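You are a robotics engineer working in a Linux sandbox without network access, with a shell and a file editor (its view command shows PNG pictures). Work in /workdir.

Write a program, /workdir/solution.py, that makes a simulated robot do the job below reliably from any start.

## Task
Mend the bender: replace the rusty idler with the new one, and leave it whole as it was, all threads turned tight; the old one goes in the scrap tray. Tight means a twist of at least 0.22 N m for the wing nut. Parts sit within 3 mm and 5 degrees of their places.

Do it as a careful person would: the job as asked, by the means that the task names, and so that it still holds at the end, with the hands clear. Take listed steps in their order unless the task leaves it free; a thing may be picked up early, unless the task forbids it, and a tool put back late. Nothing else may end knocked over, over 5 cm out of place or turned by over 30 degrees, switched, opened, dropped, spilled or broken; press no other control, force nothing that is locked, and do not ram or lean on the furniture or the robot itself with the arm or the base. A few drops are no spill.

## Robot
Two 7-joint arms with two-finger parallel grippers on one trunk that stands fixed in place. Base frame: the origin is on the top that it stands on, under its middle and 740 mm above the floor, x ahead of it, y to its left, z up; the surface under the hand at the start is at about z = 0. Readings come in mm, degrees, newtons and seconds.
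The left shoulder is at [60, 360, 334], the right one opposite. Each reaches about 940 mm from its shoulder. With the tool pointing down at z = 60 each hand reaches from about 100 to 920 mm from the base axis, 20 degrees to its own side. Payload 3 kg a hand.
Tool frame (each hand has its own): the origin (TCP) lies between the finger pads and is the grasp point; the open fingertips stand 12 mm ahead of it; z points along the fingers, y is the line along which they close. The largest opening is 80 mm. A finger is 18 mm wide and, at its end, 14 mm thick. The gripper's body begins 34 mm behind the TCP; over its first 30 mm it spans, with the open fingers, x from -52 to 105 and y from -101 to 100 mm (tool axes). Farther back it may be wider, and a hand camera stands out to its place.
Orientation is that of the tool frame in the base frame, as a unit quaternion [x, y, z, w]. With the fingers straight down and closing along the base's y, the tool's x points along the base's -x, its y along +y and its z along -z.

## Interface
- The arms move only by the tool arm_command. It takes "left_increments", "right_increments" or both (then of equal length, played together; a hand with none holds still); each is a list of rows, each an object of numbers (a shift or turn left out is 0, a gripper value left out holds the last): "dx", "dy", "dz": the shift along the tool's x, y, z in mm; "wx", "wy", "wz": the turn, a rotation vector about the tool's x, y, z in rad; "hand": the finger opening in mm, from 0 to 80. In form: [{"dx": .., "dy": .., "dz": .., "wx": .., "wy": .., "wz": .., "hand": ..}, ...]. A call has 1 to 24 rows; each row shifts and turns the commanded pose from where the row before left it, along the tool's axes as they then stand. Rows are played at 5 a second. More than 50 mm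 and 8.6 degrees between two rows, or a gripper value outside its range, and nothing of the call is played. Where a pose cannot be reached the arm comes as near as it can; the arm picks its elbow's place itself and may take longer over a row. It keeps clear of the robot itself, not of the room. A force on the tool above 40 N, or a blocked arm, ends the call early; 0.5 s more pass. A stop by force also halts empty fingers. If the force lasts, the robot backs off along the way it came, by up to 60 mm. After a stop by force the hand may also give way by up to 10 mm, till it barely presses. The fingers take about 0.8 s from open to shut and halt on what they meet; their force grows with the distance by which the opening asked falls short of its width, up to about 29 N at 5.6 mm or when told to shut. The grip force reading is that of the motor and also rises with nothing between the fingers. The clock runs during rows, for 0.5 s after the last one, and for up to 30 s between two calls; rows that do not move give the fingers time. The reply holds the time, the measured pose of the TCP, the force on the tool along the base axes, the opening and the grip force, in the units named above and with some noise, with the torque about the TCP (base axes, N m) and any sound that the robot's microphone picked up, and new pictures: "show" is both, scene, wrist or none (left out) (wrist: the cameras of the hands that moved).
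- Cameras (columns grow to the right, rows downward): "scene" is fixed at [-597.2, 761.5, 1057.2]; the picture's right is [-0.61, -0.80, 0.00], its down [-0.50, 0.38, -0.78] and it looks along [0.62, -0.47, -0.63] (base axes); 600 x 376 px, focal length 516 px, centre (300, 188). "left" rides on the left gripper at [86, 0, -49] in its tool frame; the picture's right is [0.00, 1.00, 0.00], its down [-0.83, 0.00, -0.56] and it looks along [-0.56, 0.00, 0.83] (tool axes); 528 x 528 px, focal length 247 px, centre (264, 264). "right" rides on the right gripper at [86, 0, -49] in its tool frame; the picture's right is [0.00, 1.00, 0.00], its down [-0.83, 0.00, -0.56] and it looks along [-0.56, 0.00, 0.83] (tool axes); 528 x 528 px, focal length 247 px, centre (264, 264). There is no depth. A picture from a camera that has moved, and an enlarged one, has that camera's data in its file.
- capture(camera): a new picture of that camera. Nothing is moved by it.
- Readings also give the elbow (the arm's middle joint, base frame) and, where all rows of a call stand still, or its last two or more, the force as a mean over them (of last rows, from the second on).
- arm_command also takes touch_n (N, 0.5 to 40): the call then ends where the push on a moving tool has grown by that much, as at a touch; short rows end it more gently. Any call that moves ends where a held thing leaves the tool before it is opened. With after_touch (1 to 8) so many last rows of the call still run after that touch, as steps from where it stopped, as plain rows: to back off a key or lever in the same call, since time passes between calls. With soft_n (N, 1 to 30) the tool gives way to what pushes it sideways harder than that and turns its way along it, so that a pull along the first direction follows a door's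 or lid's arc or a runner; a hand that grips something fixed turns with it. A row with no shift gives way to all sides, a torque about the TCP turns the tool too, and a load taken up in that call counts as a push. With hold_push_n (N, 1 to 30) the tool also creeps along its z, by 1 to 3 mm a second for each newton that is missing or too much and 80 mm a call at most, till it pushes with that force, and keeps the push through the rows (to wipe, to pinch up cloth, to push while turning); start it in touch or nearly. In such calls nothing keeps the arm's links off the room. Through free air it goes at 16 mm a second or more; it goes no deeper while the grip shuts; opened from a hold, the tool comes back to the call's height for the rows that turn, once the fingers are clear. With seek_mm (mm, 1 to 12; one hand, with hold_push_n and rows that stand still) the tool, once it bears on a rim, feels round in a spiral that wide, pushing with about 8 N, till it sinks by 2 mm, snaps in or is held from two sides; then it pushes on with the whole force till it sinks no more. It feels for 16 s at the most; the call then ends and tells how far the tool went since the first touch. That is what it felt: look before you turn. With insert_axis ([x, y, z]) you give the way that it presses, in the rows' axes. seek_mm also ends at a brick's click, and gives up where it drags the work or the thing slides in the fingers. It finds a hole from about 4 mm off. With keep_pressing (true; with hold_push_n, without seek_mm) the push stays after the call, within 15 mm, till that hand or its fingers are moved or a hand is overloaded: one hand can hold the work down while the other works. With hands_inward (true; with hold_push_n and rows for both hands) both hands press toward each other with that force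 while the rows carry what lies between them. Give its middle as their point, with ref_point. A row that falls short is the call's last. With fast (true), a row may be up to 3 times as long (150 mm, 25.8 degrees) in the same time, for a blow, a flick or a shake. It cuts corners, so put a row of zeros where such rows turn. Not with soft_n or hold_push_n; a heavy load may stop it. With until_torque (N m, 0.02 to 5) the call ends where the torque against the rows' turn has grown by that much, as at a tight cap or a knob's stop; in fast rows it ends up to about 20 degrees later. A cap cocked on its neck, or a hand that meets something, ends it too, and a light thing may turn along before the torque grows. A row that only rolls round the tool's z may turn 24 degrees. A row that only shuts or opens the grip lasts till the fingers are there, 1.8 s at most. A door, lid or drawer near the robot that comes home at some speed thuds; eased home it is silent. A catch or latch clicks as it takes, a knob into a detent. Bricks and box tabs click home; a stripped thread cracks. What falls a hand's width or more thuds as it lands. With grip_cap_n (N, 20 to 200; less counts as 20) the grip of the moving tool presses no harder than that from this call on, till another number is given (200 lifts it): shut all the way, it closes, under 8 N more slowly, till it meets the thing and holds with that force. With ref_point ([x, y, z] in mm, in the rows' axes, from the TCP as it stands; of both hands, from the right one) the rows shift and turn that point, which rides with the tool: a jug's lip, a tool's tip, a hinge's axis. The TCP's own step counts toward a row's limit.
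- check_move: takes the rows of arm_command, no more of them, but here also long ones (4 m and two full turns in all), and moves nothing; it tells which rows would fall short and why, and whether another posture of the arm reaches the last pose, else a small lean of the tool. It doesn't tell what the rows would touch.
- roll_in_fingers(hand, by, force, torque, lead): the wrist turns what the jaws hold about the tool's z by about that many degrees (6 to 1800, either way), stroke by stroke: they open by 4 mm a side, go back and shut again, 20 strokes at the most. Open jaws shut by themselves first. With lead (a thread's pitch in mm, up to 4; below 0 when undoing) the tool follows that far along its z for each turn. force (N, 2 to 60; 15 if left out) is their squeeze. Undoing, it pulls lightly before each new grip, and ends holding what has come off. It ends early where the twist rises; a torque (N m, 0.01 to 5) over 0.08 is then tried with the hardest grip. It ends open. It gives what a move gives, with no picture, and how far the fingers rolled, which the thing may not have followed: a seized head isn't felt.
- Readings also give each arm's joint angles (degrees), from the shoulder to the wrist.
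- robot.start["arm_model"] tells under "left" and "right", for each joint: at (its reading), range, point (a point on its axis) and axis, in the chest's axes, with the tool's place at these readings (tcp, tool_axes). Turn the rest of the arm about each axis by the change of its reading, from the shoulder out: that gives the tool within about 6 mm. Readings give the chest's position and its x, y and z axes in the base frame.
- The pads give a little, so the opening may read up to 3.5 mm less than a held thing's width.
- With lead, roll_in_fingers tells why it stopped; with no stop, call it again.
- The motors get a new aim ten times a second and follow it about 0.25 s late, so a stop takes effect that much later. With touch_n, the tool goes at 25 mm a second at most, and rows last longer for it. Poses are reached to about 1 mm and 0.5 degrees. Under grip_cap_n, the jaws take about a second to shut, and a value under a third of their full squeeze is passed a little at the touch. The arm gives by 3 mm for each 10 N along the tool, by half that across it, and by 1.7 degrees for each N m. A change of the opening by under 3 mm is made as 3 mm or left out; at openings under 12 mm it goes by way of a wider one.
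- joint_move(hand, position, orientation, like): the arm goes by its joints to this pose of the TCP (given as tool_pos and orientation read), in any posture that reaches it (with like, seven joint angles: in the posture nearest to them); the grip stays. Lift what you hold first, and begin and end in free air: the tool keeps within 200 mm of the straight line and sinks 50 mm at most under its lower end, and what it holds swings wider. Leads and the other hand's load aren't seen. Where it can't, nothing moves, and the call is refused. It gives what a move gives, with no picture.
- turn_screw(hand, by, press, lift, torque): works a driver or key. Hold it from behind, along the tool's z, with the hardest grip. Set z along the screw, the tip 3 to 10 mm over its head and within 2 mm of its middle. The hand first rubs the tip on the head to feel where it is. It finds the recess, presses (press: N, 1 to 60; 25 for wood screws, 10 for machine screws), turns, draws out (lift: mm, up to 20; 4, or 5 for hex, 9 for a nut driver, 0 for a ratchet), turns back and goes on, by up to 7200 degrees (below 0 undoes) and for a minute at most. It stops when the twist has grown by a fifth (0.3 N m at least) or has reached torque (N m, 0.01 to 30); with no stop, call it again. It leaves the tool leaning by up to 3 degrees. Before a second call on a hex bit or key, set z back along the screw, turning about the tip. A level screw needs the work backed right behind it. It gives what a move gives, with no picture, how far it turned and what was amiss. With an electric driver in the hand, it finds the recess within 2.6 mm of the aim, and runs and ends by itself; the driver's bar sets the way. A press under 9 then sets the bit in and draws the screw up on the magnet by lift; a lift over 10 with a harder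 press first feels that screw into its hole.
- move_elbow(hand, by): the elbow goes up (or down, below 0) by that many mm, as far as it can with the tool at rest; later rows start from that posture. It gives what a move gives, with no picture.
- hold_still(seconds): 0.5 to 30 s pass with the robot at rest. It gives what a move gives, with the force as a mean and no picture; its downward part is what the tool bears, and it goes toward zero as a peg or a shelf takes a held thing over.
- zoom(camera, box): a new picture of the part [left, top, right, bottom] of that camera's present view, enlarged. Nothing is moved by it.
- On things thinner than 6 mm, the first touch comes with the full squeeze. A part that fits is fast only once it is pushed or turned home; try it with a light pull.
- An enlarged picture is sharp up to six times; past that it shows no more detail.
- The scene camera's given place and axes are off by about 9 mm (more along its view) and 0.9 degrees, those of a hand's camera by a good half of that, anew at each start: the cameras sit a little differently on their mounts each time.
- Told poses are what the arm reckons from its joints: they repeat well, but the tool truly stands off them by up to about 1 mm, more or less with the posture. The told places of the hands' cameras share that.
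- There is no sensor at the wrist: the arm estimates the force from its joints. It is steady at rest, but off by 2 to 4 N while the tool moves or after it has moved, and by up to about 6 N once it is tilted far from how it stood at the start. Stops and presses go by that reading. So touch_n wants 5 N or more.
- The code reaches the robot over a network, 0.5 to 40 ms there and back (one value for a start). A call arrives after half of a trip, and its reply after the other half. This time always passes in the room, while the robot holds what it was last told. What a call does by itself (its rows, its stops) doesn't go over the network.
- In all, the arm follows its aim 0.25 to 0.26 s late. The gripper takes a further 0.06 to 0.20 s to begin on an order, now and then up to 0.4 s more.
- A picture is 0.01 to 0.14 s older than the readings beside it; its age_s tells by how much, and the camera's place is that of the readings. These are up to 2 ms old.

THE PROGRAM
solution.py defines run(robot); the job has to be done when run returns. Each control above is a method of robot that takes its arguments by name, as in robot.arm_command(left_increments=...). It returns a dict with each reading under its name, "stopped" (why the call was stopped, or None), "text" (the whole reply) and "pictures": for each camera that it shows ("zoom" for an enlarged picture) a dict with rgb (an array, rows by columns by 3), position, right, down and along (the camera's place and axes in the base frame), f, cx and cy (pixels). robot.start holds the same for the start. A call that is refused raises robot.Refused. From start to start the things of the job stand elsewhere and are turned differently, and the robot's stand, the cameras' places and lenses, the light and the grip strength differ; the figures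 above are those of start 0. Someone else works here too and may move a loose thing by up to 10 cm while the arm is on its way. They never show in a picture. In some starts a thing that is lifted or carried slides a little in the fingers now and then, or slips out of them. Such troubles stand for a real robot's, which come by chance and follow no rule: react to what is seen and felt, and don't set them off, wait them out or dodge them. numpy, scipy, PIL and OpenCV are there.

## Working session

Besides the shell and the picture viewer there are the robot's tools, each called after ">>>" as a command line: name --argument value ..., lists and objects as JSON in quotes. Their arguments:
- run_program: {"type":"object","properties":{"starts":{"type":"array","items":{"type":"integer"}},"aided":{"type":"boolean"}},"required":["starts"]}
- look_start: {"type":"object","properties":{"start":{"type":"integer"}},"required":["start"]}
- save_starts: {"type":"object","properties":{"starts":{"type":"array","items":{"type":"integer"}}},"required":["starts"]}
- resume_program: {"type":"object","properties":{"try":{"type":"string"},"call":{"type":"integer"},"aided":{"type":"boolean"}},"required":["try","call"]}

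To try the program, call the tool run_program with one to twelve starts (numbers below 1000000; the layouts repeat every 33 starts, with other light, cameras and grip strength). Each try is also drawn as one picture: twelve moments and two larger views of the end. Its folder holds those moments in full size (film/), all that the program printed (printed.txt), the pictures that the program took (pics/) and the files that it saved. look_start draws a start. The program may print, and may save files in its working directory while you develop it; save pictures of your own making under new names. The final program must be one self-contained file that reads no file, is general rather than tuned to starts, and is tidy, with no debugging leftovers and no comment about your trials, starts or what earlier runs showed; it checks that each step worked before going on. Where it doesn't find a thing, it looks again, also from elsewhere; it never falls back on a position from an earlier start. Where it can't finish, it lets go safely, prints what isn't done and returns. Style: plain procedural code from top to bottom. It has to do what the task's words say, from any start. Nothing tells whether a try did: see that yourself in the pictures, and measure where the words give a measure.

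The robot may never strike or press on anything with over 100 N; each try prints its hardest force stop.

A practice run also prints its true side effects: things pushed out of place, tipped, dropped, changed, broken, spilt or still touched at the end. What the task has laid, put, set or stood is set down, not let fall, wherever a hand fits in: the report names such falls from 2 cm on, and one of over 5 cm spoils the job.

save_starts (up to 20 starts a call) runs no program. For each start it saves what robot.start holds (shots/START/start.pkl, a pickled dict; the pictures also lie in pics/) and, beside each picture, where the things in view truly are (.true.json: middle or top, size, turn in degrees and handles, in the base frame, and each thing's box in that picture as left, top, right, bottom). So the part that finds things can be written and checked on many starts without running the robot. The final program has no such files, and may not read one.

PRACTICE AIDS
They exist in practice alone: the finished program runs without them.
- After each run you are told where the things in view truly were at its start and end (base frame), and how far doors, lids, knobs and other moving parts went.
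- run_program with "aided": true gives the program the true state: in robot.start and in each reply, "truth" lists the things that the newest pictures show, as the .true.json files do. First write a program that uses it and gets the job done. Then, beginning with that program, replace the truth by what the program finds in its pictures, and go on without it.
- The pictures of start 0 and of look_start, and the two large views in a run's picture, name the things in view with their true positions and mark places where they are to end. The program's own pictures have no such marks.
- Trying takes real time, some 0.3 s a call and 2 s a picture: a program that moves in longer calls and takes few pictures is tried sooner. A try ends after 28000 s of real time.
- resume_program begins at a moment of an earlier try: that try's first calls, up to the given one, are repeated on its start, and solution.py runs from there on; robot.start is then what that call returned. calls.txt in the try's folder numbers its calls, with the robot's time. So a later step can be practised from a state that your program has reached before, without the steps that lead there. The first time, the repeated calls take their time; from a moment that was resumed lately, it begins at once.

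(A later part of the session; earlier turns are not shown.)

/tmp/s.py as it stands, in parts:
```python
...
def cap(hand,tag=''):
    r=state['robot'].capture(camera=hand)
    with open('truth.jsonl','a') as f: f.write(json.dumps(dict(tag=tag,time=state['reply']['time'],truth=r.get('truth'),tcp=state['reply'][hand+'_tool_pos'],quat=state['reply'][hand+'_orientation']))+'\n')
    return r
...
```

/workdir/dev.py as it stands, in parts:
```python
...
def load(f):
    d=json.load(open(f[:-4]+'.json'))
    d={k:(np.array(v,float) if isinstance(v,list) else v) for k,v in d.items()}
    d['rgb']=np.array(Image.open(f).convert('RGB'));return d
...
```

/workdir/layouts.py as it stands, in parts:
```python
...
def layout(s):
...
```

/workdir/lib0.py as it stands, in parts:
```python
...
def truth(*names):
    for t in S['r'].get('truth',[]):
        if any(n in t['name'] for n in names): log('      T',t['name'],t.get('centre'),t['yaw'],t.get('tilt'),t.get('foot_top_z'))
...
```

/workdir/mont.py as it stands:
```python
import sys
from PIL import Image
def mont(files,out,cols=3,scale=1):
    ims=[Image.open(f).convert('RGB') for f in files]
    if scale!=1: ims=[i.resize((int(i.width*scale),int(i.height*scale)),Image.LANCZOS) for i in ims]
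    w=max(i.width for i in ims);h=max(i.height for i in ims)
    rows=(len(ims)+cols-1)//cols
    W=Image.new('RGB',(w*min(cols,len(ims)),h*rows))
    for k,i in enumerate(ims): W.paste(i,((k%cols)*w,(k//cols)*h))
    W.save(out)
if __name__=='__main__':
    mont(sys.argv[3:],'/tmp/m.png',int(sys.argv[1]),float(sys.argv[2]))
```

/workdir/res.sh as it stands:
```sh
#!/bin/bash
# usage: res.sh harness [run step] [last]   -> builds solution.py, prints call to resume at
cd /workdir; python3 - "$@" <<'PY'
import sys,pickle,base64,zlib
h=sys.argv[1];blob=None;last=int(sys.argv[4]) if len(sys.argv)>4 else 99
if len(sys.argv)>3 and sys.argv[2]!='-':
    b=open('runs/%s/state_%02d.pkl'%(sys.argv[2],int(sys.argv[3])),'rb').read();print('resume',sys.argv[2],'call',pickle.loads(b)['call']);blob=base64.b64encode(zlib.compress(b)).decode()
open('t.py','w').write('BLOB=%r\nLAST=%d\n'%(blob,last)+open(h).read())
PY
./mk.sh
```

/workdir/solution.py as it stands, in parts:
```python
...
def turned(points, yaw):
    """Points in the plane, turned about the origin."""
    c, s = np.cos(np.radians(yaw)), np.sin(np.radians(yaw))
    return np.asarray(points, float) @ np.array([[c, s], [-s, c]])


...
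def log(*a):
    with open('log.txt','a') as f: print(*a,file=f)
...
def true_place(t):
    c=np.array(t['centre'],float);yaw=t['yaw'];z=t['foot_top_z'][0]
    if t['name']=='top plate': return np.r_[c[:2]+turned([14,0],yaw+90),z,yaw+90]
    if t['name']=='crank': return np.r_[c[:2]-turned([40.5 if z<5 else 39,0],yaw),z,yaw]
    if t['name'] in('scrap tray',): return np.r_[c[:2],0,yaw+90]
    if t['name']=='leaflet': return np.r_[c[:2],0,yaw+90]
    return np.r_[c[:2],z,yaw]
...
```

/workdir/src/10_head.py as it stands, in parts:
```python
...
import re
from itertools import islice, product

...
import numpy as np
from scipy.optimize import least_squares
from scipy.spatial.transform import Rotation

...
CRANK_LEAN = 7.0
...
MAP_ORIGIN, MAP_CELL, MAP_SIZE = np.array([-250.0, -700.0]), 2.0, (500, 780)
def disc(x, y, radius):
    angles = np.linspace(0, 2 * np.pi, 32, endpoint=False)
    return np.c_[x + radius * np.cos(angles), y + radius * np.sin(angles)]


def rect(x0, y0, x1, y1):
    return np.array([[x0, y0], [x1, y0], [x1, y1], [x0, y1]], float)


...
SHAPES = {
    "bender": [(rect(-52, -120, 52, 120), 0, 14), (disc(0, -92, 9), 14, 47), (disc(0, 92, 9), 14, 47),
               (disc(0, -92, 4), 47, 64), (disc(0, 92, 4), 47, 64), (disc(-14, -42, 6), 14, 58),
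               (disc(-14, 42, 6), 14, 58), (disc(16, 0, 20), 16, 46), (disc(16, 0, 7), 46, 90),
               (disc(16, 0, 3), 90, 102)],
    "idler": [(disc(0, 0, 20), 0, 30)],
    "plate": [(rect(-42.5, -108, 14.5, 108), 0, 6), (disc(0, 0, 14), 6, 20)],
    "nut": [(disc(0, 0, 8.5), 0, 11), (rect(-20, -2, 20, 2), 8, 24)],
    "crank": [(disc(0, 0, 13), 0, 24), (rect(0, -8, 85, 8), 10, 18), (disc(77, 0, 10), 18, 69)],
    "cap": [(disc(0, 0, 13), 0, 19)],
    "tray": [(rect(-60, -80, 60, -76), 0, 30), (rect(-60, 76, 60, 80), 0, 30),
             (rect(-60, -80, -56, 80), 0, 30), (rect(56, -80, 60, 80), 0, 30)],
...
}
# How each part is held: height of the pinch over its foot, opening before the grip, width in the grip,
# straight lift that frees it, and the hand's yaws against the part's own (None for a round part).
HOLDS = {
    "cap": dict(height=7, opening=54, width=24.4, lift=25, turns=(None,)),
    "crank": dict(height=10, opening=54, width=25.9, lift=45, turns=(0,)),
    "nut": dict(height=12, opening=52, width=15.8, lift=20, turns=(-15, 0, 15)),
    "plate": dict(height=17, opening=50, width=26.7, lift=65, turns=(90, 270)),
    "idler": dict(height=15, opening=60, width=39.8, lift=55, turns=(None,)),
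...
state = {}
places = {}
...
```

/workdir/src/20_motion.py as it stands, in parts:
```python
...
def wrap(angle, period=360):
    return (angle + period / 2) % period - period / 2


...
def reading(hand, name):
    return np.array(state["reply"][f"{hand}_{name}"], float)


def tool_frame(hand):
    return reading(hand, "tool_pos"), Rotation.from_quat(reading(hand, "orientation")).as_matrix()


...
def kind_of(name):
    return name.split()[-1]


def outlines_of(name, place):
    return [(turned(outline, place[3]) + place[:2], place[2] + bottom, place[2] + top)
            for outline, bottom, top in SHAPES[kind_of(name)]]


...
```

View /tmp/m.png

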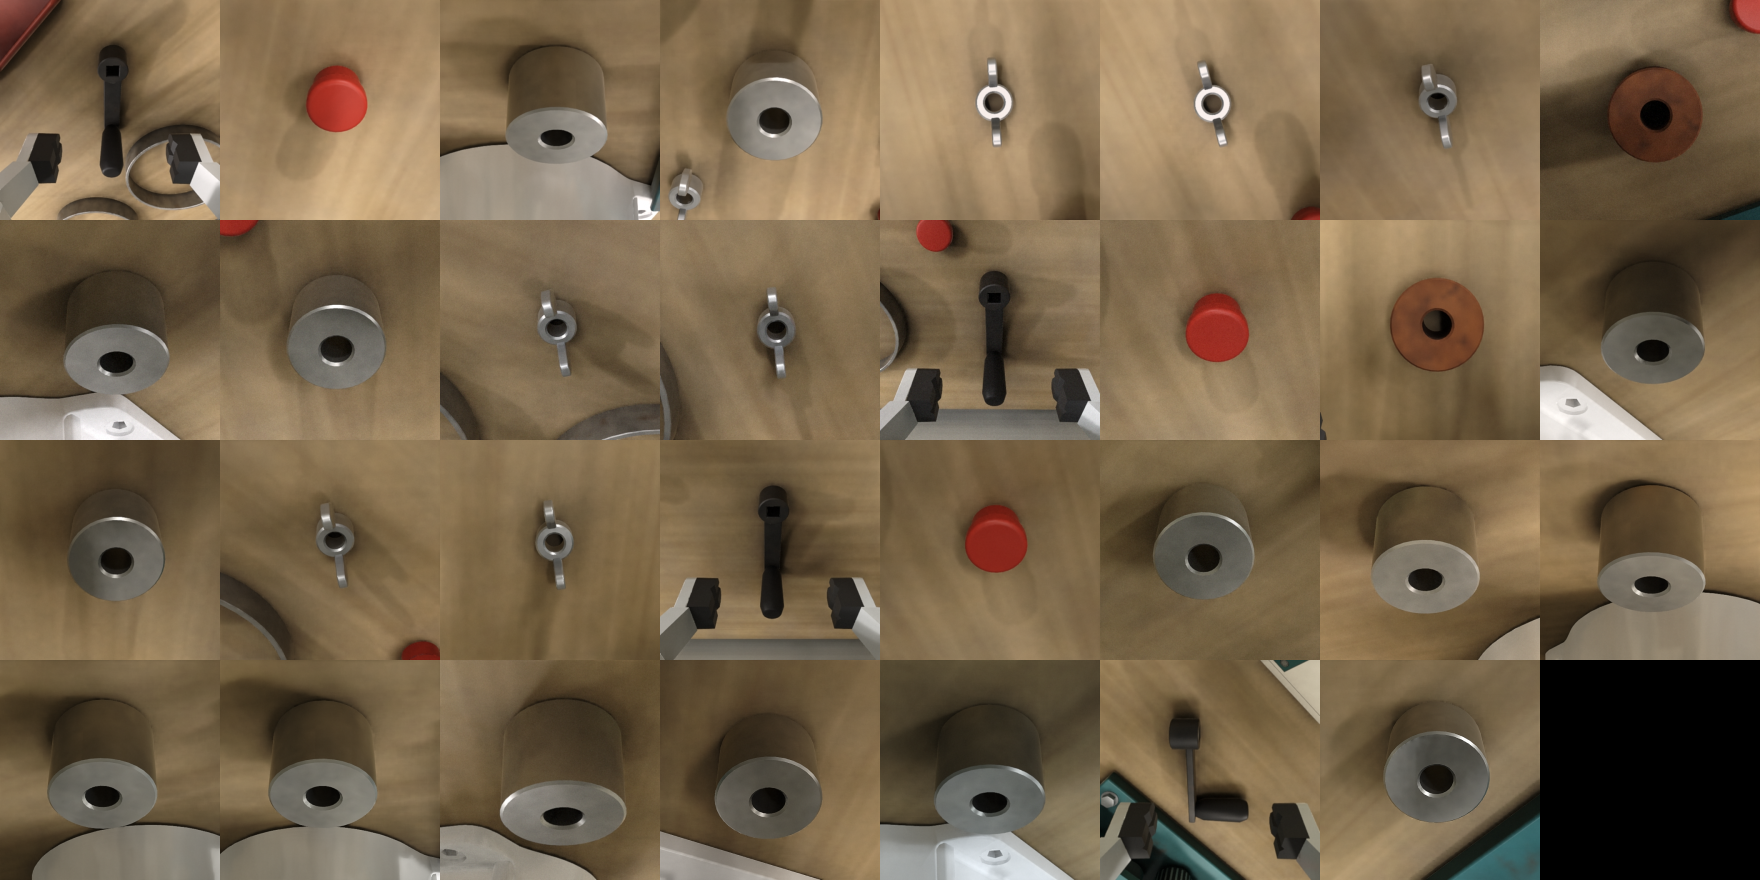

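```bash
cd /workdir && python3 mont.py 5 0.75 $(for s in 16 13 29; do ls runs/038_start$s/pics/*right.png | sed -n 2,6p; done)
```

```text
(no output)
```

View /tmp/m.png

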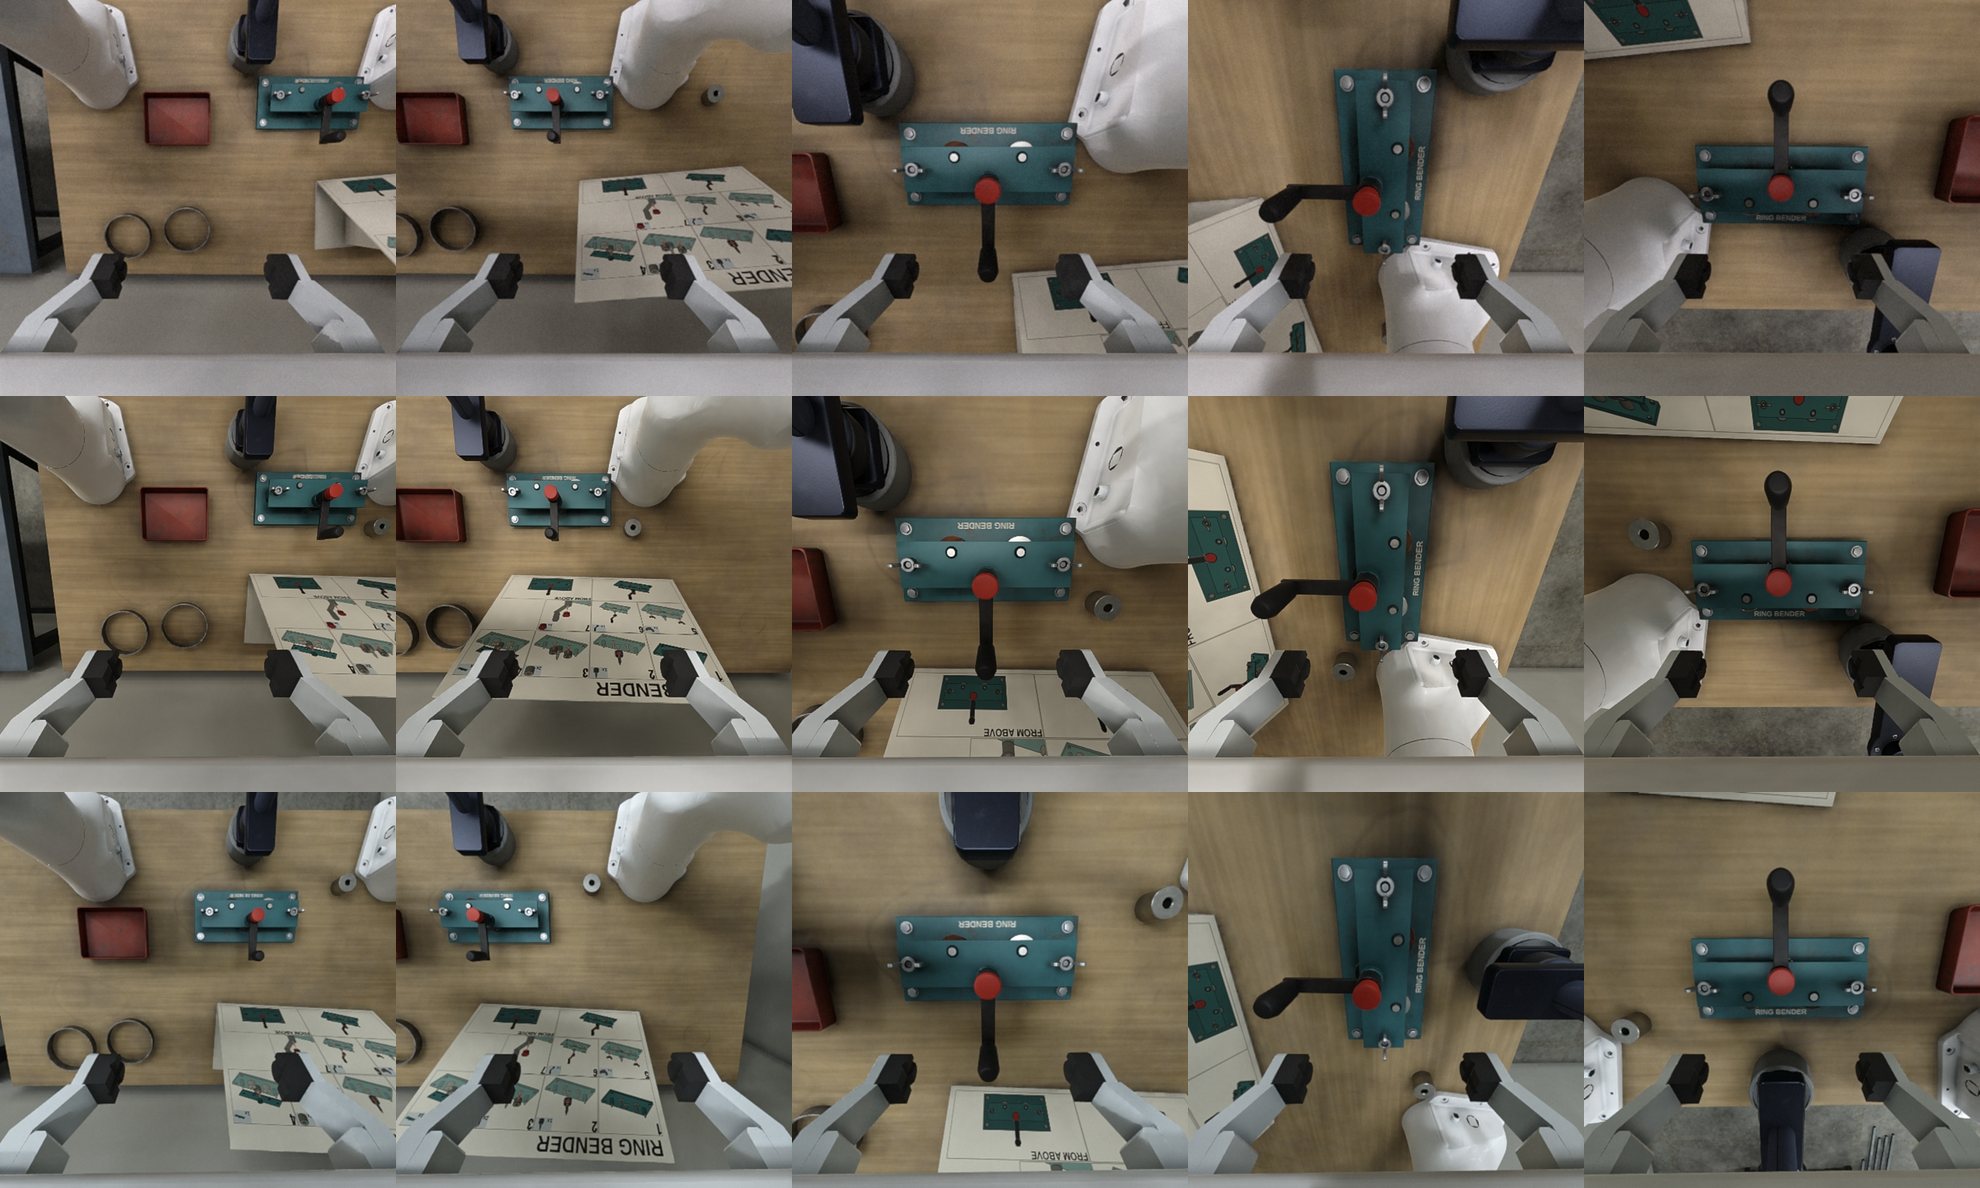

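```bash
cd /workdir && cat runs/038_start29/pics/010_right.json | head -c 700; echo; ls runs/038_start29/pics | tr '\n' ' '; echo; python3 - <<'E'
import json
for l in open('/workdir/runs/038_start29/truth.jsonl'):
    d=json.loads(l);print(d['tag'],d['time'],d['tcp'],len(d['truth']))
print([t for t in d['truth']][0])
E
```

```text
000_left.json 000_left.png 000_right.json 000_right.png 000_scene.json 000_scene.png 009_right.json 009_right.png 011_right.json 011_right.png 013_right.json 013_right.png 016_right.json 016_right.png 018_right.json 018_right.png 088_right.json 088_right.png 089_zoom.json 089_zoom.png 
V1 11.5 [332.3, -119.7, 406.8] 11
V2 13.8 [333.3, 230.2, 407.1] 11
K 16.4 [212.3, 0.9, 205.6] 11
K 19.4 [169.7, 1.2, 197.5] 12
K 22.4 [157.8, -0.2, 206.1] 11
new idler 90.4 [110.8, 213.9, 112.5] 10
{'name': 'idler', 'centre': [156.0, 42.0, 31.0], 'size': [40.0, 40.0, 30.0], 'yaw': -90.0, 'tilt': 0, 'foot_top_z': [16.0, 46.0]}cat: runs/038_start29/pics/010_right.json: No such file or directory
```

```bash
cd /workdir && cat > pdata.py <<'E'
import json,glob,os,numpy as np,cv2
from scipy.spatial.transform import Rotation
def shots(run):
    """list of dict(tag,truth,tcp,quat,pic,zoom) for a run with truth.jsonl"""
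    d='/workdir/runs/'+run
    fs=sorted(f for f in glob.glob(d+'/pics/*.png') if not os.path.basename(f).startswith('000'))
    rows=[json.loads(l) for l in open(d+'/truth.jsonl')];out=[]
    def ld(f):
        p=json.load(open(f[:-4]+'.json'));p['rgb']=cv2.imread(f)[...,::-1].copy();p['file']=f;return p
    for f in fs:
        if f.endswith('zoom.png'): out[-1]['zoom']=ld(f)
        elif not f.endswith('scene.png'):
            r=rows[len(out)];r['pic']=ld(f);r['hand']=f[:-4].split('_')[-1];out.append(r)
    return out
RUNS=[os.path.basename(d) for d in sorted(glob.glob('/workdir/runs/03[589]_start*'))]
E
cat > /tmp/a.py <<'E'
import sys;sys.path.insert(0,'/workdir')
from pdata import *
exec(open('/workdir/solution.py').read())
def feat(rgb):
    L=np.log(cv2.GaussianBlur(rgb.astype(np.float32),(0,0),0.7)+8)
    return np.dstack([L[...,0]-L[...,1],L[...,2]-L[...,1],L.mean(2)])
def pr(p,P):
    d=(np.array(P,float)-p['position'])@np.array([p['right'],p['down'],p['along']]).T
    return d[...,:2]/d[...,2:]*p['f']+[p['cx'],p['cy']]
np.set_printoptions(precision=2)
for run in RUNS:
    S=shots(run);F=feat(S[0]['pic']['rgb']);f=F[:330].reshape(-1,3)
    w=f[(f[:,0]>0.05)&(f[:,0]<0.5)&(f[:,1]<-0.15)];wood=np.median(w,0);sd=np.std(w,0)
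    def at(s,P,r=2):
        u,v=pr(s['pic'],P).astype(int)
        if not(r<u<520 and r<v<520): return np.zeros(3)
        return np.median(feat(s['pic']['rgb'])[v-r:v+r+1,u-r:u+r+1].reshape(-1,3),0)-wood
    T=S[0]['truth']+S[1]['truth']+S[2]['truth'];C=[true_place(t) for t in T if t['name']=='top plate'][0][:2]-[16,0]
    lf=[true_place(t) for t in T if t['name']=='leaflet'][0]
    o=[at(S[2],np.r_[C+[5,55],53]),at(S[2],np.r_[C+[16,0],111]),at(S[2],np.r_[C+[55,0],88]),at(S[0],np.r_[C+[40,-320],4]),at(S[1],np.r_[lf[:2]+turned([-80,-170],lf[3]),45])]
    print(run[4:],wood,sd[:2],*o)
E
echo "wood sd teal cap crank tray leaflet"; python3 /tmp/a.py | sed 's/  */ /g; s/0\././g'
```

```text
wood sd teal cap crank tray leaflet
start0 [ .15 -.28 4.7 ] [.02 .03] [-.63 .29 -.36] [ .9 .09 -.53] [-.12 .23 -1.1 ] [ .48 .13 -.4 ] [-.11 .18 .54]
start1 [ .17 -.26 4.88] [.02 .03] [-.59 .28 -.37] [ .87 .08 -.57] [-.1 .21 -1.22] [ .38 .14 -.23] [-.11 .18 .35]
start15 [ .16 -.29 4.76] [.03 .04] [-.61 .29 -.41] [ .83 .1 -.53] [-.1 .2 -1.25] [ .36 .13 -.25] [-.12 .19 .5 ]
start16 [ .16 -.24 4.72] [.02 .03] [-.6 .29 -.31] [ .82 .1 -.43] [-.14 .22 -1.16] [ .35 .15 -.2 ] [-.11 .18 .37]
start17 [ .16 -.26 4.78] [.02 .03] [-.63 .3 -.37] [ .92 .09 -.67] [-.11 .24 -1.3 ] [ .42 .14 -.35] [-.11 .16 .29]
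start2 [ .15 -.28 4.73] [.03 .04] [-.61 .29 -.28] [ .91 .08 -.54] [-.08 .22 -1.14] [ .47 .11 -.44] [-.11 .17 .34]
start23 [ .16 -.29 4.82] [.02 .03] [-.6 .29 -.3 ] [ .94 .08 -.64] [-.11 .22 -1.28] [ .41 .14 -.32] [-.1 .16 .1 ]
start30 [ .15 -.24 4.73] [.02 .03] [-.61 .29 -.25] [ .92 .1 -.55] [-.1 .2 -1.17] [ .47 .13 -.48] [-.1 .16 .18]
start11 [ .18 -.32 4.73] [.03 .05] [-.58 .3 -.17] [ .82 .11 -.43] [-.11 .25 -1.09] [ .46 .12 -.48] [-.11 .18 .46]
start12 [ .13 -.29 4.74] [.03 .04] [-.61 .3 -.35] [ .89 .09 -.51] [-.11 .23 -1.19] [ .47 .12 -.37] [-.11 .17 .17]
start13 [ .15 -.29 4.68] [.03 .04] [-.62 .3 -.37] [ .86 .12 -.5 ] [-.12 .24 -1.2 ] [ .34 .16 -.24] [-.11 .19 .59]
start14 [ .15 -.23 4.71] [.02 .03] [-.61 .3 -.39] [ .94 .11 -.58] [-.1 .24 -1.33] [ .45 .11 -.36] [-.11 .18 .46]
start16 [ .16 -.24 4.72] [.02 .03] [-.6 .29 -.4 ] [ .87 .1 -.6 ] [-.11 .23 -1.26] [ .37 .15 -.21] [-.11 .18 .37]
start2 [ .15 -.28 4.73] [.03 .04] [-.6 .29 -.28] [ .9 .08 -.54] [-.09 .21 -1.15] [ .48 .1 -.47] [-.11 .17 .34]
start22 [ .18 -.32 4.65] [.04 .06] [-.61 .3 -.34] [ .85 .11 -.47] [-.12 .25 -1.15] [ .33 .15 -.17] [-.11 .18 .41]
start25 [ .17 -.32 4.66] [.04 .06] [-.6 .3 -.28] [ .85 .11 -.4 ] [-.11 .25 -1.06] [ .39 .15 -.22] [-.11 .19 .52]
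start29 [ .1 -.24 4.74] [.02 .03] [-.63 .3 -.26] [ .91 .1 -.53] [-.12 .24 -1.24] [ .35 .15 -.39] [-.1 .15 .16]
start3 [ .18 -.3 4.82] [.03 .04] [-.59 .28 -.31] [ .82 .09 -.46] [-.11 .23 -1.13] [ .31 .14 -.2 ] [-.11 .18 .42]
start30 [ .15 -.24 4.73] [.02 .03] [-.61 .29 -.26] [ .9 .1 -.53] [-.1 .21 -1.11] [ .47 .14 -.47] [-.1 .16 .18]
start8 [ .1 -.26 4.85] [.02 .03] [-.63 .3 -.46] [ .88 .1 -.59] [-.12 .23 -1.2 ] [ .38 .15 -.23] [-.11 .18 .39]
start28 [ .14 -.27 4.87] [.02 .03] [-.57 .29 -.35] [ .81 .1 -.47] [-.12 .21 -1.13] [ .34 .15 -.2 ] [-.11 .19 .38]
```

```bash
cd /workdir && cat > src/30_see.py <<'E'
# ---------------------------------------------------------------- seeing

def ramp(values, low, high):
    return np.clip((values - low) / (high - low), 0, 1)


def colour_maps(rgb, hand):
    """How much each pixel looks like each material, judged against the wood of the bench."""
    logs = np.log(cv2.GaussianBlur(rgb.astype(np.float32), (0, 0), 0.7) + 8)
    tones = np.dstack([logs[..., 0] - logs[..., 1], logs[..., 2] - logs[..., 1], logs.mean(axis=2)])
    if hand not in state["wood"]:
        state["wood"][hand] = np.median(tones[(np.abs(tones[..., 0] - 0.2) < 0.2) & (tones[..., 1] < -0.15)], axis=0)
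    redder, bluer, lighter = np.moveaxis(tones - state["wood"][hand], 2, 0)
    teal, pale, warm = ramp(-redder, 0.22, 0.45), ramp(bluer - redder, 0.1, 0.26), ramp(redder, 0.1, 0.28)
    grey = pale * (1 - teal)
    return dict(teal=teal, print=pale, red=ramp(redder, 0.3, 0.6), maroon=warm * ramp(bluer, 0.02, 0.08),
                rust=warm * ramp(-bluer, -0.08, -0.02), steel=grey * ramp(lighter, -1.1, -0.8),
                black=grey * ramp(-lighter, 0.3, 0.7), wood=(1 - pale) * (1 - warm) * ramp(lighter, -0.9, -0.6))


def project(view, points):
    """Pixels of points of the base frame, allowing for how the camera really sits on its mount."""
    mount = state["mount"][view["hand"]]
    local = (points - view["position"]) @ np.array([view["right"], view["down"], view["along"]]).T - mount[:3]
    local = local @ Rotation.from_rotvec(mount[3:], degrees=True).as_matrix()
    return local[..., :2] / np.maximum(local[..., 2:], 1) * view["f"] + [view["cx"], view["cy"]]


def sample(image, pixels):
    """Values of an image at an array (rows, columns, 2) of pixels; NaN outside it."""
    return cv2.remap(image, (pixels - 0.5).astype(np.float32), None, cv2.INTER_LINEAR,
                     borderMode=cv2.BORDER_CONSTANT, borderValue=np.nan)


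def view_of(picture, hand):
    """A picture with its colour maps, which are NaN where the hand itself is in the way."""
    view = dict(picture, hand=hand)
    tcp, axes = tool_frame(hand)
    half = reading(hand, "width") / 2
    finger = np.array([[x, half + y, z] for x in (-11, 11) for y, z in ((-2, 14), (15, 14), (28, -20), (28, -34), (-2, -34))])
    body = np.array([[x, y, z] for x in (-20, 22) for y in (-102, 102) for z in (-33, -70)])
    hidden = np.zeros(picture["rgb"].shape[:2], np.uint8)
    for corners in (finger, finger * [1, -1, 1], body):
        cv2.fillConvexPoly(hidden, cv2.convexHull(project(view, tcp + corners @ axes.T).astype(np.int32)), 1)
    view["maps"] = {colour: np.where(hidden, np.nan, values).astype(np.float32)
                    for colour, values in colour_maps(picture["rgb"], hand).items()}
    return view


def photograph(hand, spot=None, radius=0):
    """A view from a hand's camera; with a spot, enlarged to what lies within the radius of it."""
    if spot is None:
        return view_of(cap(hand)["pictures"][hand], hand)
    camera = dict(cap(hand)["pictures"][hand], hand=hand)
    half = min(radius * camera["f"] / np.linalg.norm(spot - camera["position"]), camera["cx"])
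    middle = np.clip(project(camera, spot), half, 2 * camera["cx"] - half)
    box = np.r_[middle - half, middle + half].astype(int).tolist()
    return view_of(state["robot"].zoom(camera=hand, box=box)["pictures"]["zoom"], hand)


def attitude(kind, place):
    """A thing's own axes at a place; a crank that stands loose leans towards its handle."""
    lean = CRANK_LEAN if kind == "crank" and place[4] == 0 and place[2] < 60 else 0
    return Rotation.from_euler("ZXY", [place[3], place[4], lean], degrees=True).as_matrix()


@cache
def marks(kind, roll, step):
    """Two sets of points for a resting thing, just inside and just outside its outline, and how high its origin lies.

    Steel shows its colour only on top, since its sides mirror the bench.
    """
    solid = []
    for outline, bottom, top in SHAPES[kind]:
        spans = [np.arange(np.ceil(low / step), high / step) * step for low, high in zip(outline.min(0), outline.max(0))]
        flat = np.stack(np.meshgrid(*[np.arange(low, high + 0.1, step / 2) for low, high in zip(outline.min(0), outline.max(0))]), -1).reshape(-1, 2)
        flat = flat[[cv2.pointPolygonTest(outline.astype(np.float32), point, False) >= 0 for point in flat.tolist()]]
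        flat = flat[np.linalg.norm(flat, axis=1) >= BORES.get(kind, 0)]
        solid += [np.c_[flat, np.full(len(flat), z)] for z in np.linspace(bottom, top, int(2 * (top - bottom) / step) + 2)]
    solid = np.vstack(solid) @ attitude(kind, [0, 0, 0, 0, roll]).T
    rise = -solid[:, 2].min()
    return solid, rise
E
cat > /tmp/a.py <<'E'
import sys;sys.path.insert(0,'/workdir')
from pdata import *
ims=[]
for run,tag,k in (('035_start17','cap',0),('035_start17','crank',0),('038_start25','crank',0),('035_start17','far nut',0),('035_start23','near nut',0),('035_start1','far nut',0)):
    s=[s for s in shots(run) if s['tag']==tag][k];im=s['zoom']['rgb'][...,::-1]
    if 'nut' in tag or tag=='cap': im=cv2.resize(im[114:414,114:414],(528,528),interpolation=cv2.INTER_CUBIC)
    ims.append(np.clip(255*(im/255.)**0.65,0,255).astype(np.uint8))
cv2.imwrite('/tmp/m.png',np.vstack([np.hstack(ims[:3]),np.hstack(ims[3:])]))
E
python3 /tmp/a.py
```

```text
(no output)
```

View /tmp/m.png

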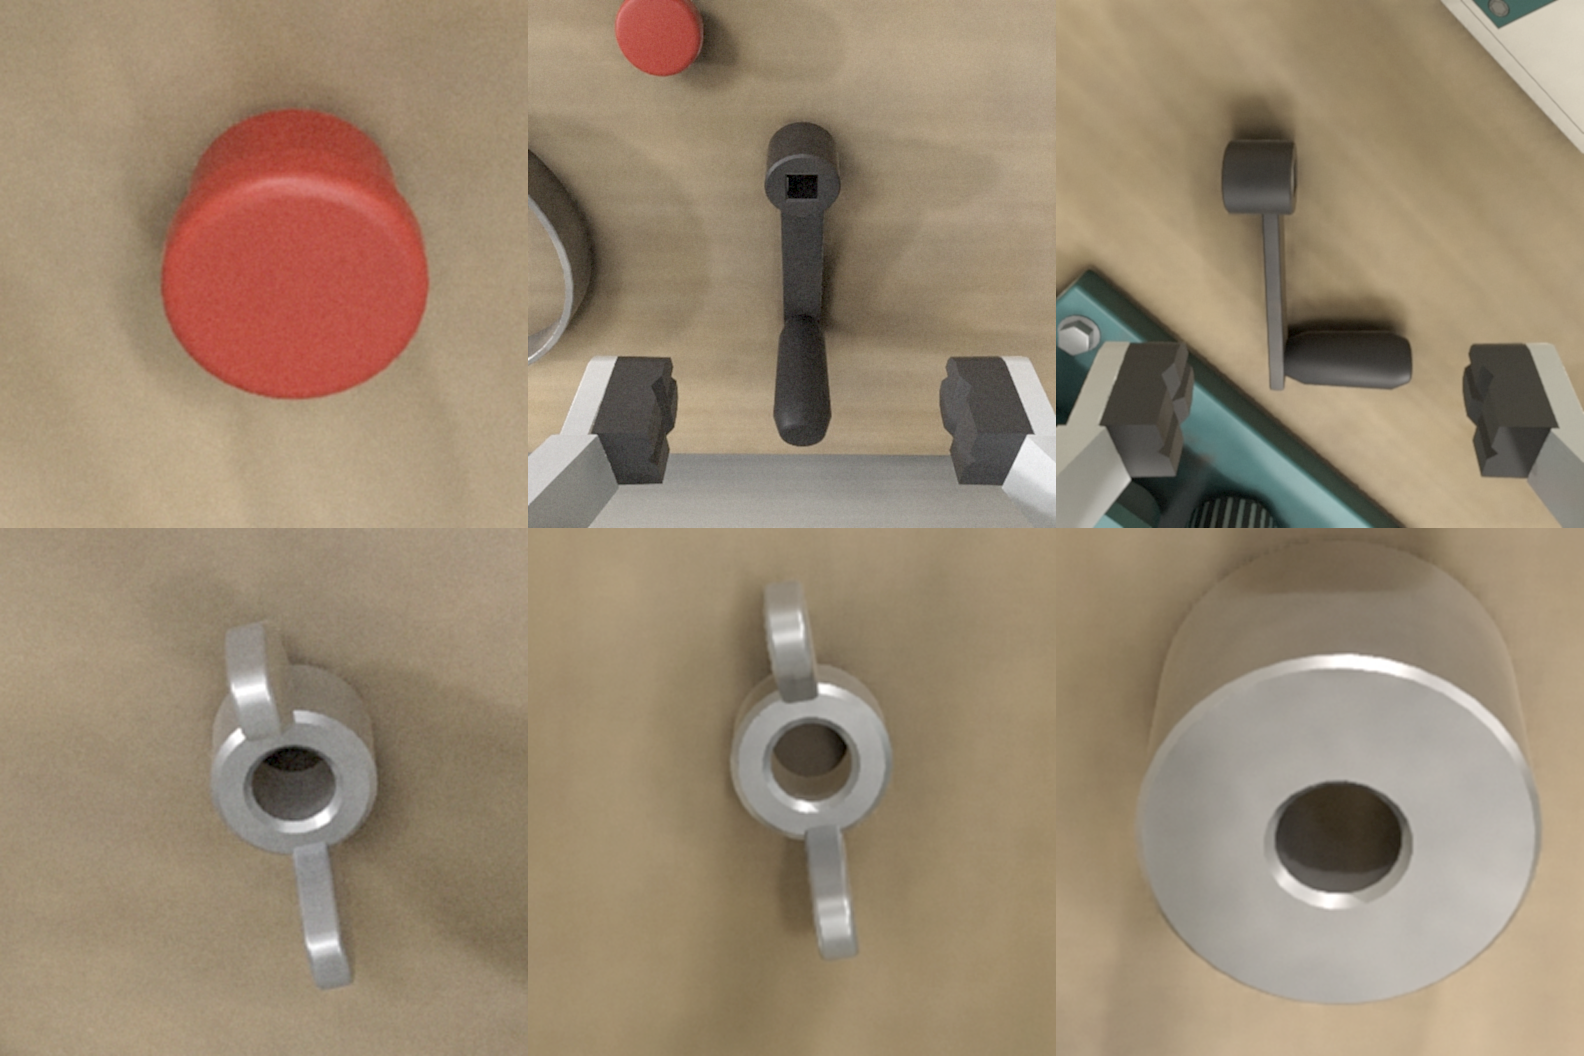

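```bash
cd /workdir && sed -i "s/fs=sorted(f for f in glob.glob(d+'\/pics\/\*.png') if not os.path.basename(f).startswith('000'))/fs=sorted((f for f in glob.glob(d+'\/pics\/*.png') if not os.path.basename(f).startswith('000')),key=lambda f:int(os.path.basename(f).split('_')[0]))/" pdata.py && python3 - <<'E'
p='src/30_see.py';s=open(p).read()
s=s[:s.index('def attitude')]+'''@cache
def marks(kind, roll, step):
    """Points just inside and just outside the outline of a thing that rests at height zero.

    Steel shows its colour only on top, since its sides mirror the bench.
    """
    if kind == "leaflet":
        rims = [[(y, gap) for y in range(-200, 201, 16)] + [(y, z) for y in (gap - 210, 210 - gap) for z in range(0, 150, 12)]
                for gap in (step / 2, 1.5 * step, -step / 2, -1.5 * step)]
        points = np.array([[(0.36 * z - 97, y, z) if z >= 0 else (z - 97, y, 0) for y, z in rim] for rim in rims])
        return np.vstack(points[:2]), np.vstack(points[2:])
    axes = attitude(kind, [0, 0, 0, 0, roll])
    corners = np.vstack([corners_of(prism) for prism in SHAPES[kind]]) @ axes.T
    lows, highs = corners.min(axis=0), corners.max(axis=0)
    spans = [step * np.arange(low // step - 2, high // step + 4) for low, high in zip(lows[:2], highs[:2])]
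    grid = np.stack(np.meshgrid(*spans, np.arange(lows[2], highs[2] + 0.1), indexing="ij"), -1)
    local, solid = grid @ axes, np.zeros(grid.shape[:3], bool)
    for outline, bottom, top in SHAPES[kind]:
        sides = ConvexHull(outline).equations
        solid |= (local[..., :2] @ sides[:, :2].T + sides[:, 2] < 0).all(axis=-1) & (np.abs(2 * local[..., 2] - bottom - top) <= top - bottom + 0.1)
    solid &= np.linalg.norm(local[..., :2], axis=-1) >= BORES.get(kind, 0)
    covered = solid.any(axis=2)
    gap, nearest = distance_transform_edt(~covered, return_indices=True)
    levels = [np.where(solid, grid[..., 2], -999).max(axis=2), np.where(solid, grid[..., 2], 999).min(axis=2)]
    sheets = [np.dstack([grid[:, :, 0, :2], level[tuple(nearest)] - lows[2]])
              for level in levels[:1 if kind in BORES else 2]]
    bands = covered & (distance_transform_edt(covered) <= 2), ~covered & (gap <= 2)
    return tuple(np.vstack([sheet[band] for sheet in sheets]) for band in bands)


def match(views, name, guesses, step):
    """How well a thing shows at each of these places, from 0 to 1, in the two views that show it best."""
    kind = kind_of(name)
    colour = COLOURS.get(name, COLOURS[kind])
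    turns = Rotation.from_euler("Z", guesses[:, 3:4], degrees=True).as_matrix()
    scores = np.zeros((len(views), len(guesses)))
    for sign, points in zip((1, -1), marks(kind, guesses[0, 4], step)):
        points = points[np.random.default_rng(0).permutation(len(points))[:80 if len(guesses) > 500 else 500]]
        points = np.swapaxes(turns @ points.T, 1, 2) + guesses[:, None, :3]
        for score, view in zip(scores, views):
            values = sample(view["maps"][colour], project(view, points))
            score += sign * np.nansum(values, axis=1) / np.maximum(np.isfinite(values).sum(axis=1), 0.7 * values.shape[1] * (sign > 0) + 1)
    return np.sort(scores, axis=0)[-2:].mean(axis=0)


def refine(views, name, place, reach):
    """The best place for a thing within about `reach` of a first guess, and its score."""
    kind = kind_of(name)
    step, radius = GRAINS[kind], np.linalg.norm(marks(kind, place[4], GRAINS[kind])[0][:, :2], axis=1).max()
    turns = (0,) if kind in ROUND and place[4] % 180 == 0 else (-2, -1, 0, 1, 2)
    moves = np.array([[x, y, 0, turn * 57 / radius, 0] for x in range(-2, 3) for y in range(-2, 3) for turn in turns])
    while reach > 0.15 * step:
        guesses = place + moves * reach / 2
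        scores = match(views, name, guesses, 3 * step if reach > 3 * step else step)
        place, reach = guesses[scores.argmax()], reach * 0.6
    return place, scores.max()


def find(views, name, allowed, rolls=(0,), floors=None, yaws=None):
    """The best place for a thing on the allowed cells of the map, and its score.

    floors tells how high the thing would rest on each cell.
    """
    kind, step = kind_of(name), 3 * GRAINS[kind_of(name)]
    stride = max(int(step / MAP_CELL), 1)
    spots = map_points(0 if floors is None else floors)[::stride, ::stride]
    found = [(np.zeros(5), 0)]
    for roll in rolls:
        inner = marks(kind, roll, step)[0]
        radii = np.linalg.norm(inner[:, :2], axis=1)
        seen = [sample(view["maps"][COLOURS.get(name, COLOURS[kind])], project(view, spots + [0, 0, inner[radii.argmin(), 2]])) > 0.4 for view in views]
        near = sum(distance_transform_edt(~shown) * stride * MAP_CELL < radii.min() + 2 * step for shown in seen)
        turns = [0] if kind in ROUND and roll % 180 == 0 else np.arange(*(yaws or (0, 360)), 80 * step / radii.max())
        guesses = np.array([[*spot, turn, roll] for spot in spots[allowed[::stride, ::stride] & (near >= min(len(views), 2))] for turn in turns])
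        if len(guesses):
            scores = np.concatenate([match(views, name, batch, step) for batch in np.array_split(guesses, len(guesses) // 4000 + 1)])
            for _ in range(4):
                best = guesses[scores.argmax()]
                found.append(refine(views, name, best, 1.5 * step))
                scores[(np.linalg.norm(guesses[:, :2] - best[:2], axis=1) < 3 * step) & (np.abs(wrap(guesses[:, 3] - best[3])) < 45)] = -1
    return max(found, key=lambda pair: pair[1])


def base_edges(view):
    """Points on the outline of the bender's base in a view, with the outward directions in pixels."""
    corners = corners_of(SHAPES["bender"][0])
    place = places["bender"]
    hull = corners[ConvexHull(project(view, placed(corners, place))).vertices]
    points, normals = [], []
    for first, second in zip(hull, np.roll(hull, -1, axis=0)):
        if first[2] == second[2]:
            along = np.subtract(*project(view, placed(np.array([second, first]), place)))
            points += list(np.linspace(first, second, 44)[3:-3])
            normals += [np.array([along[1], -along[0]]) / np.linalg.norm(along)] * 38
    return np.array(points), np.array(normals)


def fit_bender(views):
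    """Fit the bender's place, and the seat of the right camera with it, to the edges of its base. Returns their scatter."""
    for reach in (14, 7, 4, 3):
        offsets = np.arange(-reach - 2, reach + 2.1, 0.25)
        seen = []
        for view in views:
            points, normals = base_edges(view)
            lines = project(view, placed(points, places["bender"]))[:, None] + offsets[:, None] * normals[:, None]
            red = sample(cv2.GaussianBlur(view["rgb"][..., 0].astype(np.float32), (0, 0), 0.6), lines)
            teal = sample(view["maps"]["teal"], lines)
            rise = np.nan_to_num((red[:, 10:-6] - red[:, 6:-10]) * (teal[:, :-16] > 0.3) * (teal[:, 16:] < 0.3))
            clear = rise.max(axis=1) > 8
            pixels = lines[np.arange(len(lines)), rise.argmax(axis=1) + 8]
            seen.append((view, points[clear], normals[clear], pixels[clear]))

        def misfit(values):
            places["bender"][[0, 1, 3]], state["mount"]["right"] = values[:3], values[3:9]
            gaps = [((project(view, placed(points, places["bender"])) - pixels) * normals).sum(axis=1) + values[9]
                    for view, points, normals, pixels in seen]
            return np.concatenate([*gaps, values[3:] / [5, 5, 5, 0.5, 0.5, 0.5, 0.3]])

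        first = np.r_[places["bender"][[0, 1, 3]], state["mount"]["right"], 0]
        result = least_squares(misfit, first, loss="cauchy", f_scale=reach / 8)
        gaps = misfit(result.x)
    state['bias']=result.x[9],len(gaps)
    return np.median(np.abs(gaps)) if len(gaps) > 150 else np.inf
'''
open(p,'w').write(s)
def sub(p,a,b):
    s=open(p).read();assert s.count(a)==1,(p,a,s.count(a));open(p,'w').write(s.replace(a,b))
H,M,K,R='src/10_head.py','src/20_motion.py','src/40_handle.py','src/50_run.py'
sub(H,'from itertools','from functools import cache\nfrom itertools')
sub(H,'from scipy.optimize import least_squares\n','from scipy.ndimage import distance_transform_edt\nfrom scipy.optimize import least_squares\nfrom scipy.spatial import ConvexHull\n')
sub(H,'''    "nut": [(disc(0, 0, 8.5), 0, 11), (rect(-20, -2, 20, 2), 8, 24)],
    "crank": [(disc(0, 0, 13), 0, 24), (rect(0, -8, 85, 8), 10, 18), (disc(77, 0, 10), 18, 69)],
    "cap": [(disc(0, 0, 13), 0, 19)],
    "tray": [(rect(-60, -80, 60, -76), 0, 30),''','''    "nut": [(disc(0, 0, 8.5), 0, 11), (rect(-11, -2, 11, 2), 6, 11), (rect(9, -2, 19.5, 2), 10, 22),
            (rect(-19.5, -2, -9, 2), 10, 22)],
    "crank": [(disc(0, 0, 13), 0, 24), (rect(0, -8, 87, 8), 14, 19), (disc(78, 0, 10), 19, 68)],
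    "cap": [(disc(0, 0, 11), 0, 13), (disc(0, 0, 13), 13, 19)],
    "tray": [(rect(-60, -80, 60, 80), 0, 4), (rect(-60, -80, 60, -76), 0, 30),''')
sub(H,'# How each part is held','''ROUND = ("idler", "cap", "hoop")
BORES = {"idler": 6, "nut": 4, "hoop": 57}
COLOURS = {"bender": "teal", "plate": "teal", "idler": "steel", "rusty idler": "rust", "nut": "steel", "crank": "black",
           "cap": "red", "tray": "maroon", "hoop": "black", "leaflet": "print"}
# The spacing of the points at which a thing's outline is compared with a picture.
GRAINS = {"bender": 3, "plate": 1.5, "idler": 1.4, "nut": 0.8, "crank": 1.4, "cap": 1, "tray": 3, "hoop": 2, "leaflet": 5}
# How each part is held''')
sub(M,'def outlines_of(','''def attitude(kind, place):
    """A thing's own axes at a place; a crank that stands loose leans towards its handle."""
    lean = CRANK_LEAN if kind == "crank" and place[4] == 0 and place[2] < 60 else 0
    return Rotation.from_euler("ZXY", [place[3], place[4], lean], degrees=True).as_matrix()


def corners_of(prism):
    outline, *ends = prism
    return np.vstack([np.c_[outline, np.full(len(outline), z)] for z in ends])


def placed(points, place):
    return np.c_[turned(points[:, :2], place[3]), points[:, 2]] + place[:3]


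def map_points(heights):
    """The points of all cells of the map, at these heights."""
    flat = MAP_ORIGIN + MAP_CELL * np.moveaxis(np.indices(MAP_SIZE), 0, 2)
    return np.dstack([flat, np.broadcast_to(heights, MAP_SIZE)])


def outlines_of(''')
E
./res.sh t_aid.py -
cat > ptest.py <<'E'
import sys,time;sys.path.insert(0,'/workdir')
from pdata import *
exec(open('/workdir/solution.py').read())
stand={**{k:(120,150) for k in (0,1,3,5,7,8,9,10,12,13,14,15,16,18,19,22,25,27,28,32)},**{k:(170,100) for k in (2,4,6,11,21,26,30)},**{k:(170,0) for k in (17,20,23,24,29,31)}}
def V(s,key='pic',w=None):
    if w is None: w=80 if s['tag'] in('V1','V2','K') else 0 if s['tag']=='lost' else HOLDS[kind_of(s['tag'])]['opening']
    h=s['hand'];state['reply']={h+'_tool_pos':s['tcp'],h+'_orientation':s['quat'],h+'_width':w}
    return view_of({k:(np.array(v,float) if isinstance(v,list) else v) for k,v in s[key].items()},h)
def fresh():
    state.update(wood={},mount={'left':np.zeros(6),'right':np.zeros(6)});places.clear()
def draw(view,name,place,step=None,scale=1):
    im=cv2.resize(view['rgb'][...,::-1].copy(),None,fx=scale,fy=scale,interpolation=cv2.INTER_CUBIC)
    for P,c in zip(marks(kind_of(name),place[4],step or GRAINS[kind_of(name)]),((0,255,0),(255,0,255))):
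        for u,v in project(view,placed(P,place))*scale: cv2.circle(im,(int(u),int(v)),0,c,1)
    return im
E
cat > /tmp/a.py <<'E'
exec(open('/workdir/ptest.py').read())
np.set_printoptions(precision=2)
ALL=np.ones(MAP_SIZE,bool);P=map_points(0);ALL=(P[...,0]>-50)&(P[...,0]<620)&(np.abs(P[...,1])<620)
for run in RUNS:
    fresh();S=shots(run);C=stand[int(run.split('start')[1])%33];t0=time.time()
    vs=[V(s) for s in S[:5]]
    b,sc=find(vs[:2],'bender',ALL,yaws=(-90,90));t1=time.time()
    places['bender']=b.copy();r=fit_bender(vs[2:]);p=places['bender']
    print(run[4:],b[:2]-C,'%.1f %.2f'%(b[3],sc),'->',p[:2]-C,'%.2f res %.2f'%(p[3],r),state['mount']['right'],np.array(state['bias']),'%.1f %.1f'%(t1-t0,time.time()-t1))
E
python3 /tmp/a.py | sed 's/  */ /g; s/\b0\././g'
```

```text
start0 [2.53 6.24] -.0 .38 -> [ 6.92 11.41] -.47 res inf [ -1.16 1.48 -16.07 -.77 -.06 . ] [ 2.91 72. ] 2.3 .2
start1 [ 6. -2.94] .2 .38 -> [6.47 1.21] -.01 res .29 [-3.72 2.59 5.31 .18 .07 .01] [ -2.2 284. ] 1.4 .2
start15 [ 7.1 -16.27] .6 .39 -> [ 5.99 -11.95] .88 res inf [ 8.48 2.46 -19.17 -.03 .03 -.01] [ 2.12 75. ] 1.4 .2
start16 [ 8.81 -7.02] .0 .39 -> [ 8.63 -1.07] 8.07 res .03 [-2.14 9.77 13.96 2.33 1.69 -7.77] [ -3.01 235. ] 1.3 .1
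start17 [5.45 9.56] -.0 .36 -> [ 8.25 12.86] -.45 res inf [ .84 -.1 -28.6 -1.01 -.66 -.02] [ 2.75 91. ] 1.9 .2
start2 [ -1.96 -12.71] -.1 .39 -> [7.18 1.6 ] .17 res .35 [-1.8 1.73 14.3 -.44 1.11 -.01] [ -2.27 285. ] 2.0 .2
start23 [4.35 7.15] .0 .34 -> [ 8.57 -.54] 7.88 res .04 [-6.31 6.91 13.09 1.15 2. -7.56] [ -3.02 247. ] 1.6 .2
start30 [ 3.79 -9.35] -.7 .35 -> [7.88 .32] 1.30 res .19 [-6.52 4.2 13.13 .06 1.83 -1.35] [ -2.86 268. ] 1.5 .2
start11 [12.56 -5.61] -.2 .33 -> [ 8.27 -.3 ] 5.39 res .09 [-6.84 6.67 11.87 1.9 1.93 -5.38] [ -3.03 274. ] 1.5 .2
start12 [.91 7.66] -.2 .38 -> [8.12 1.57] -.49 res .35 [-.42 3.33 15.52 -.08 .12 -.01] [ -2.35 296. ] 1.1 .2
start13 [ 7.97 -13.59] .1 .40 -> [7.97 .88] -.11 res .36 [-.87 .85 11.19 .25 .68 .02] [ -2.12 291. ] 2.0 .2
start14 [-.34 -5.32] .3 .38 -> [7.84 .84] -.02 res .32 [-1.51 3.41 4.34 -.65 .11 .04] [ -1.96 307. ] 1.5 .2
start16 [ 8.49 -8.17] .2 .39 -> [8.3 1.48] -5.28 res .28 [-3.23 1.69 9.88 .62 -.04 5.37] [ -2.66 269. ] 1.3 .2
start2 [ -1.99 -12.08] -.1 .39 -> [7.81 .2 ] 5.89 res .32 [-8.48 5.92 22.22 .7 3.34 -5.35] [ -3.97 283. ] 2.0 .2
start22 [ 7.45 -2.69] .6 .38 -> [7.51 1.72] -11.69 res .04 [-3.57 -3.98 24.94 .34 -.22 12.47] [ -2.97 172. ] 1.2 .2
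start25 [ 7.77 -2.76] .3 .38 -> [8.65 1.58] -5.25 res .12 [-4.02 -.61 17.65 .82 -.52 5.35] [ -3.04 244. ] 1.5 .2
start29 [ 11.44 -11.31] .3 .39 -> [ 8.58 -.47] 3.79 res .01 [-6.44 3.22 21.56 1.62 2.05 -3.31] [ -2.98 195. ] 1.7 .2
start3 [ 7.8 -11.21] .3 .39 -> [ 5.7 -12.38] .35 res inf [ 2.85 1.14 -15.95 -.07 .04 -. ] [ .01 49. ] 1.5 .2
start30 [ 3.65 -9.07] -.5 .35 -> [ 8.37 -.78] 8.45 res .06 [-5.72 11.21 15.46 1.59 2.84 -8.38] [ -3.01 253. ] 1.5 .2
start8 [13.21 5.97] -1.1 .35 -> [8. .11] -.23 res .37 [-12.88 -.72 2.12 .03 2. .13] [ -2.1 278. ] 1.6 .2
start28 [7.56 6.03] .1 .39 -> [8.04 2.45] -3.68 res .03 [-3.35 5.22 26.22 2.5 -.05 3.93] [ -3.06 240. ] 1.4 .2
```

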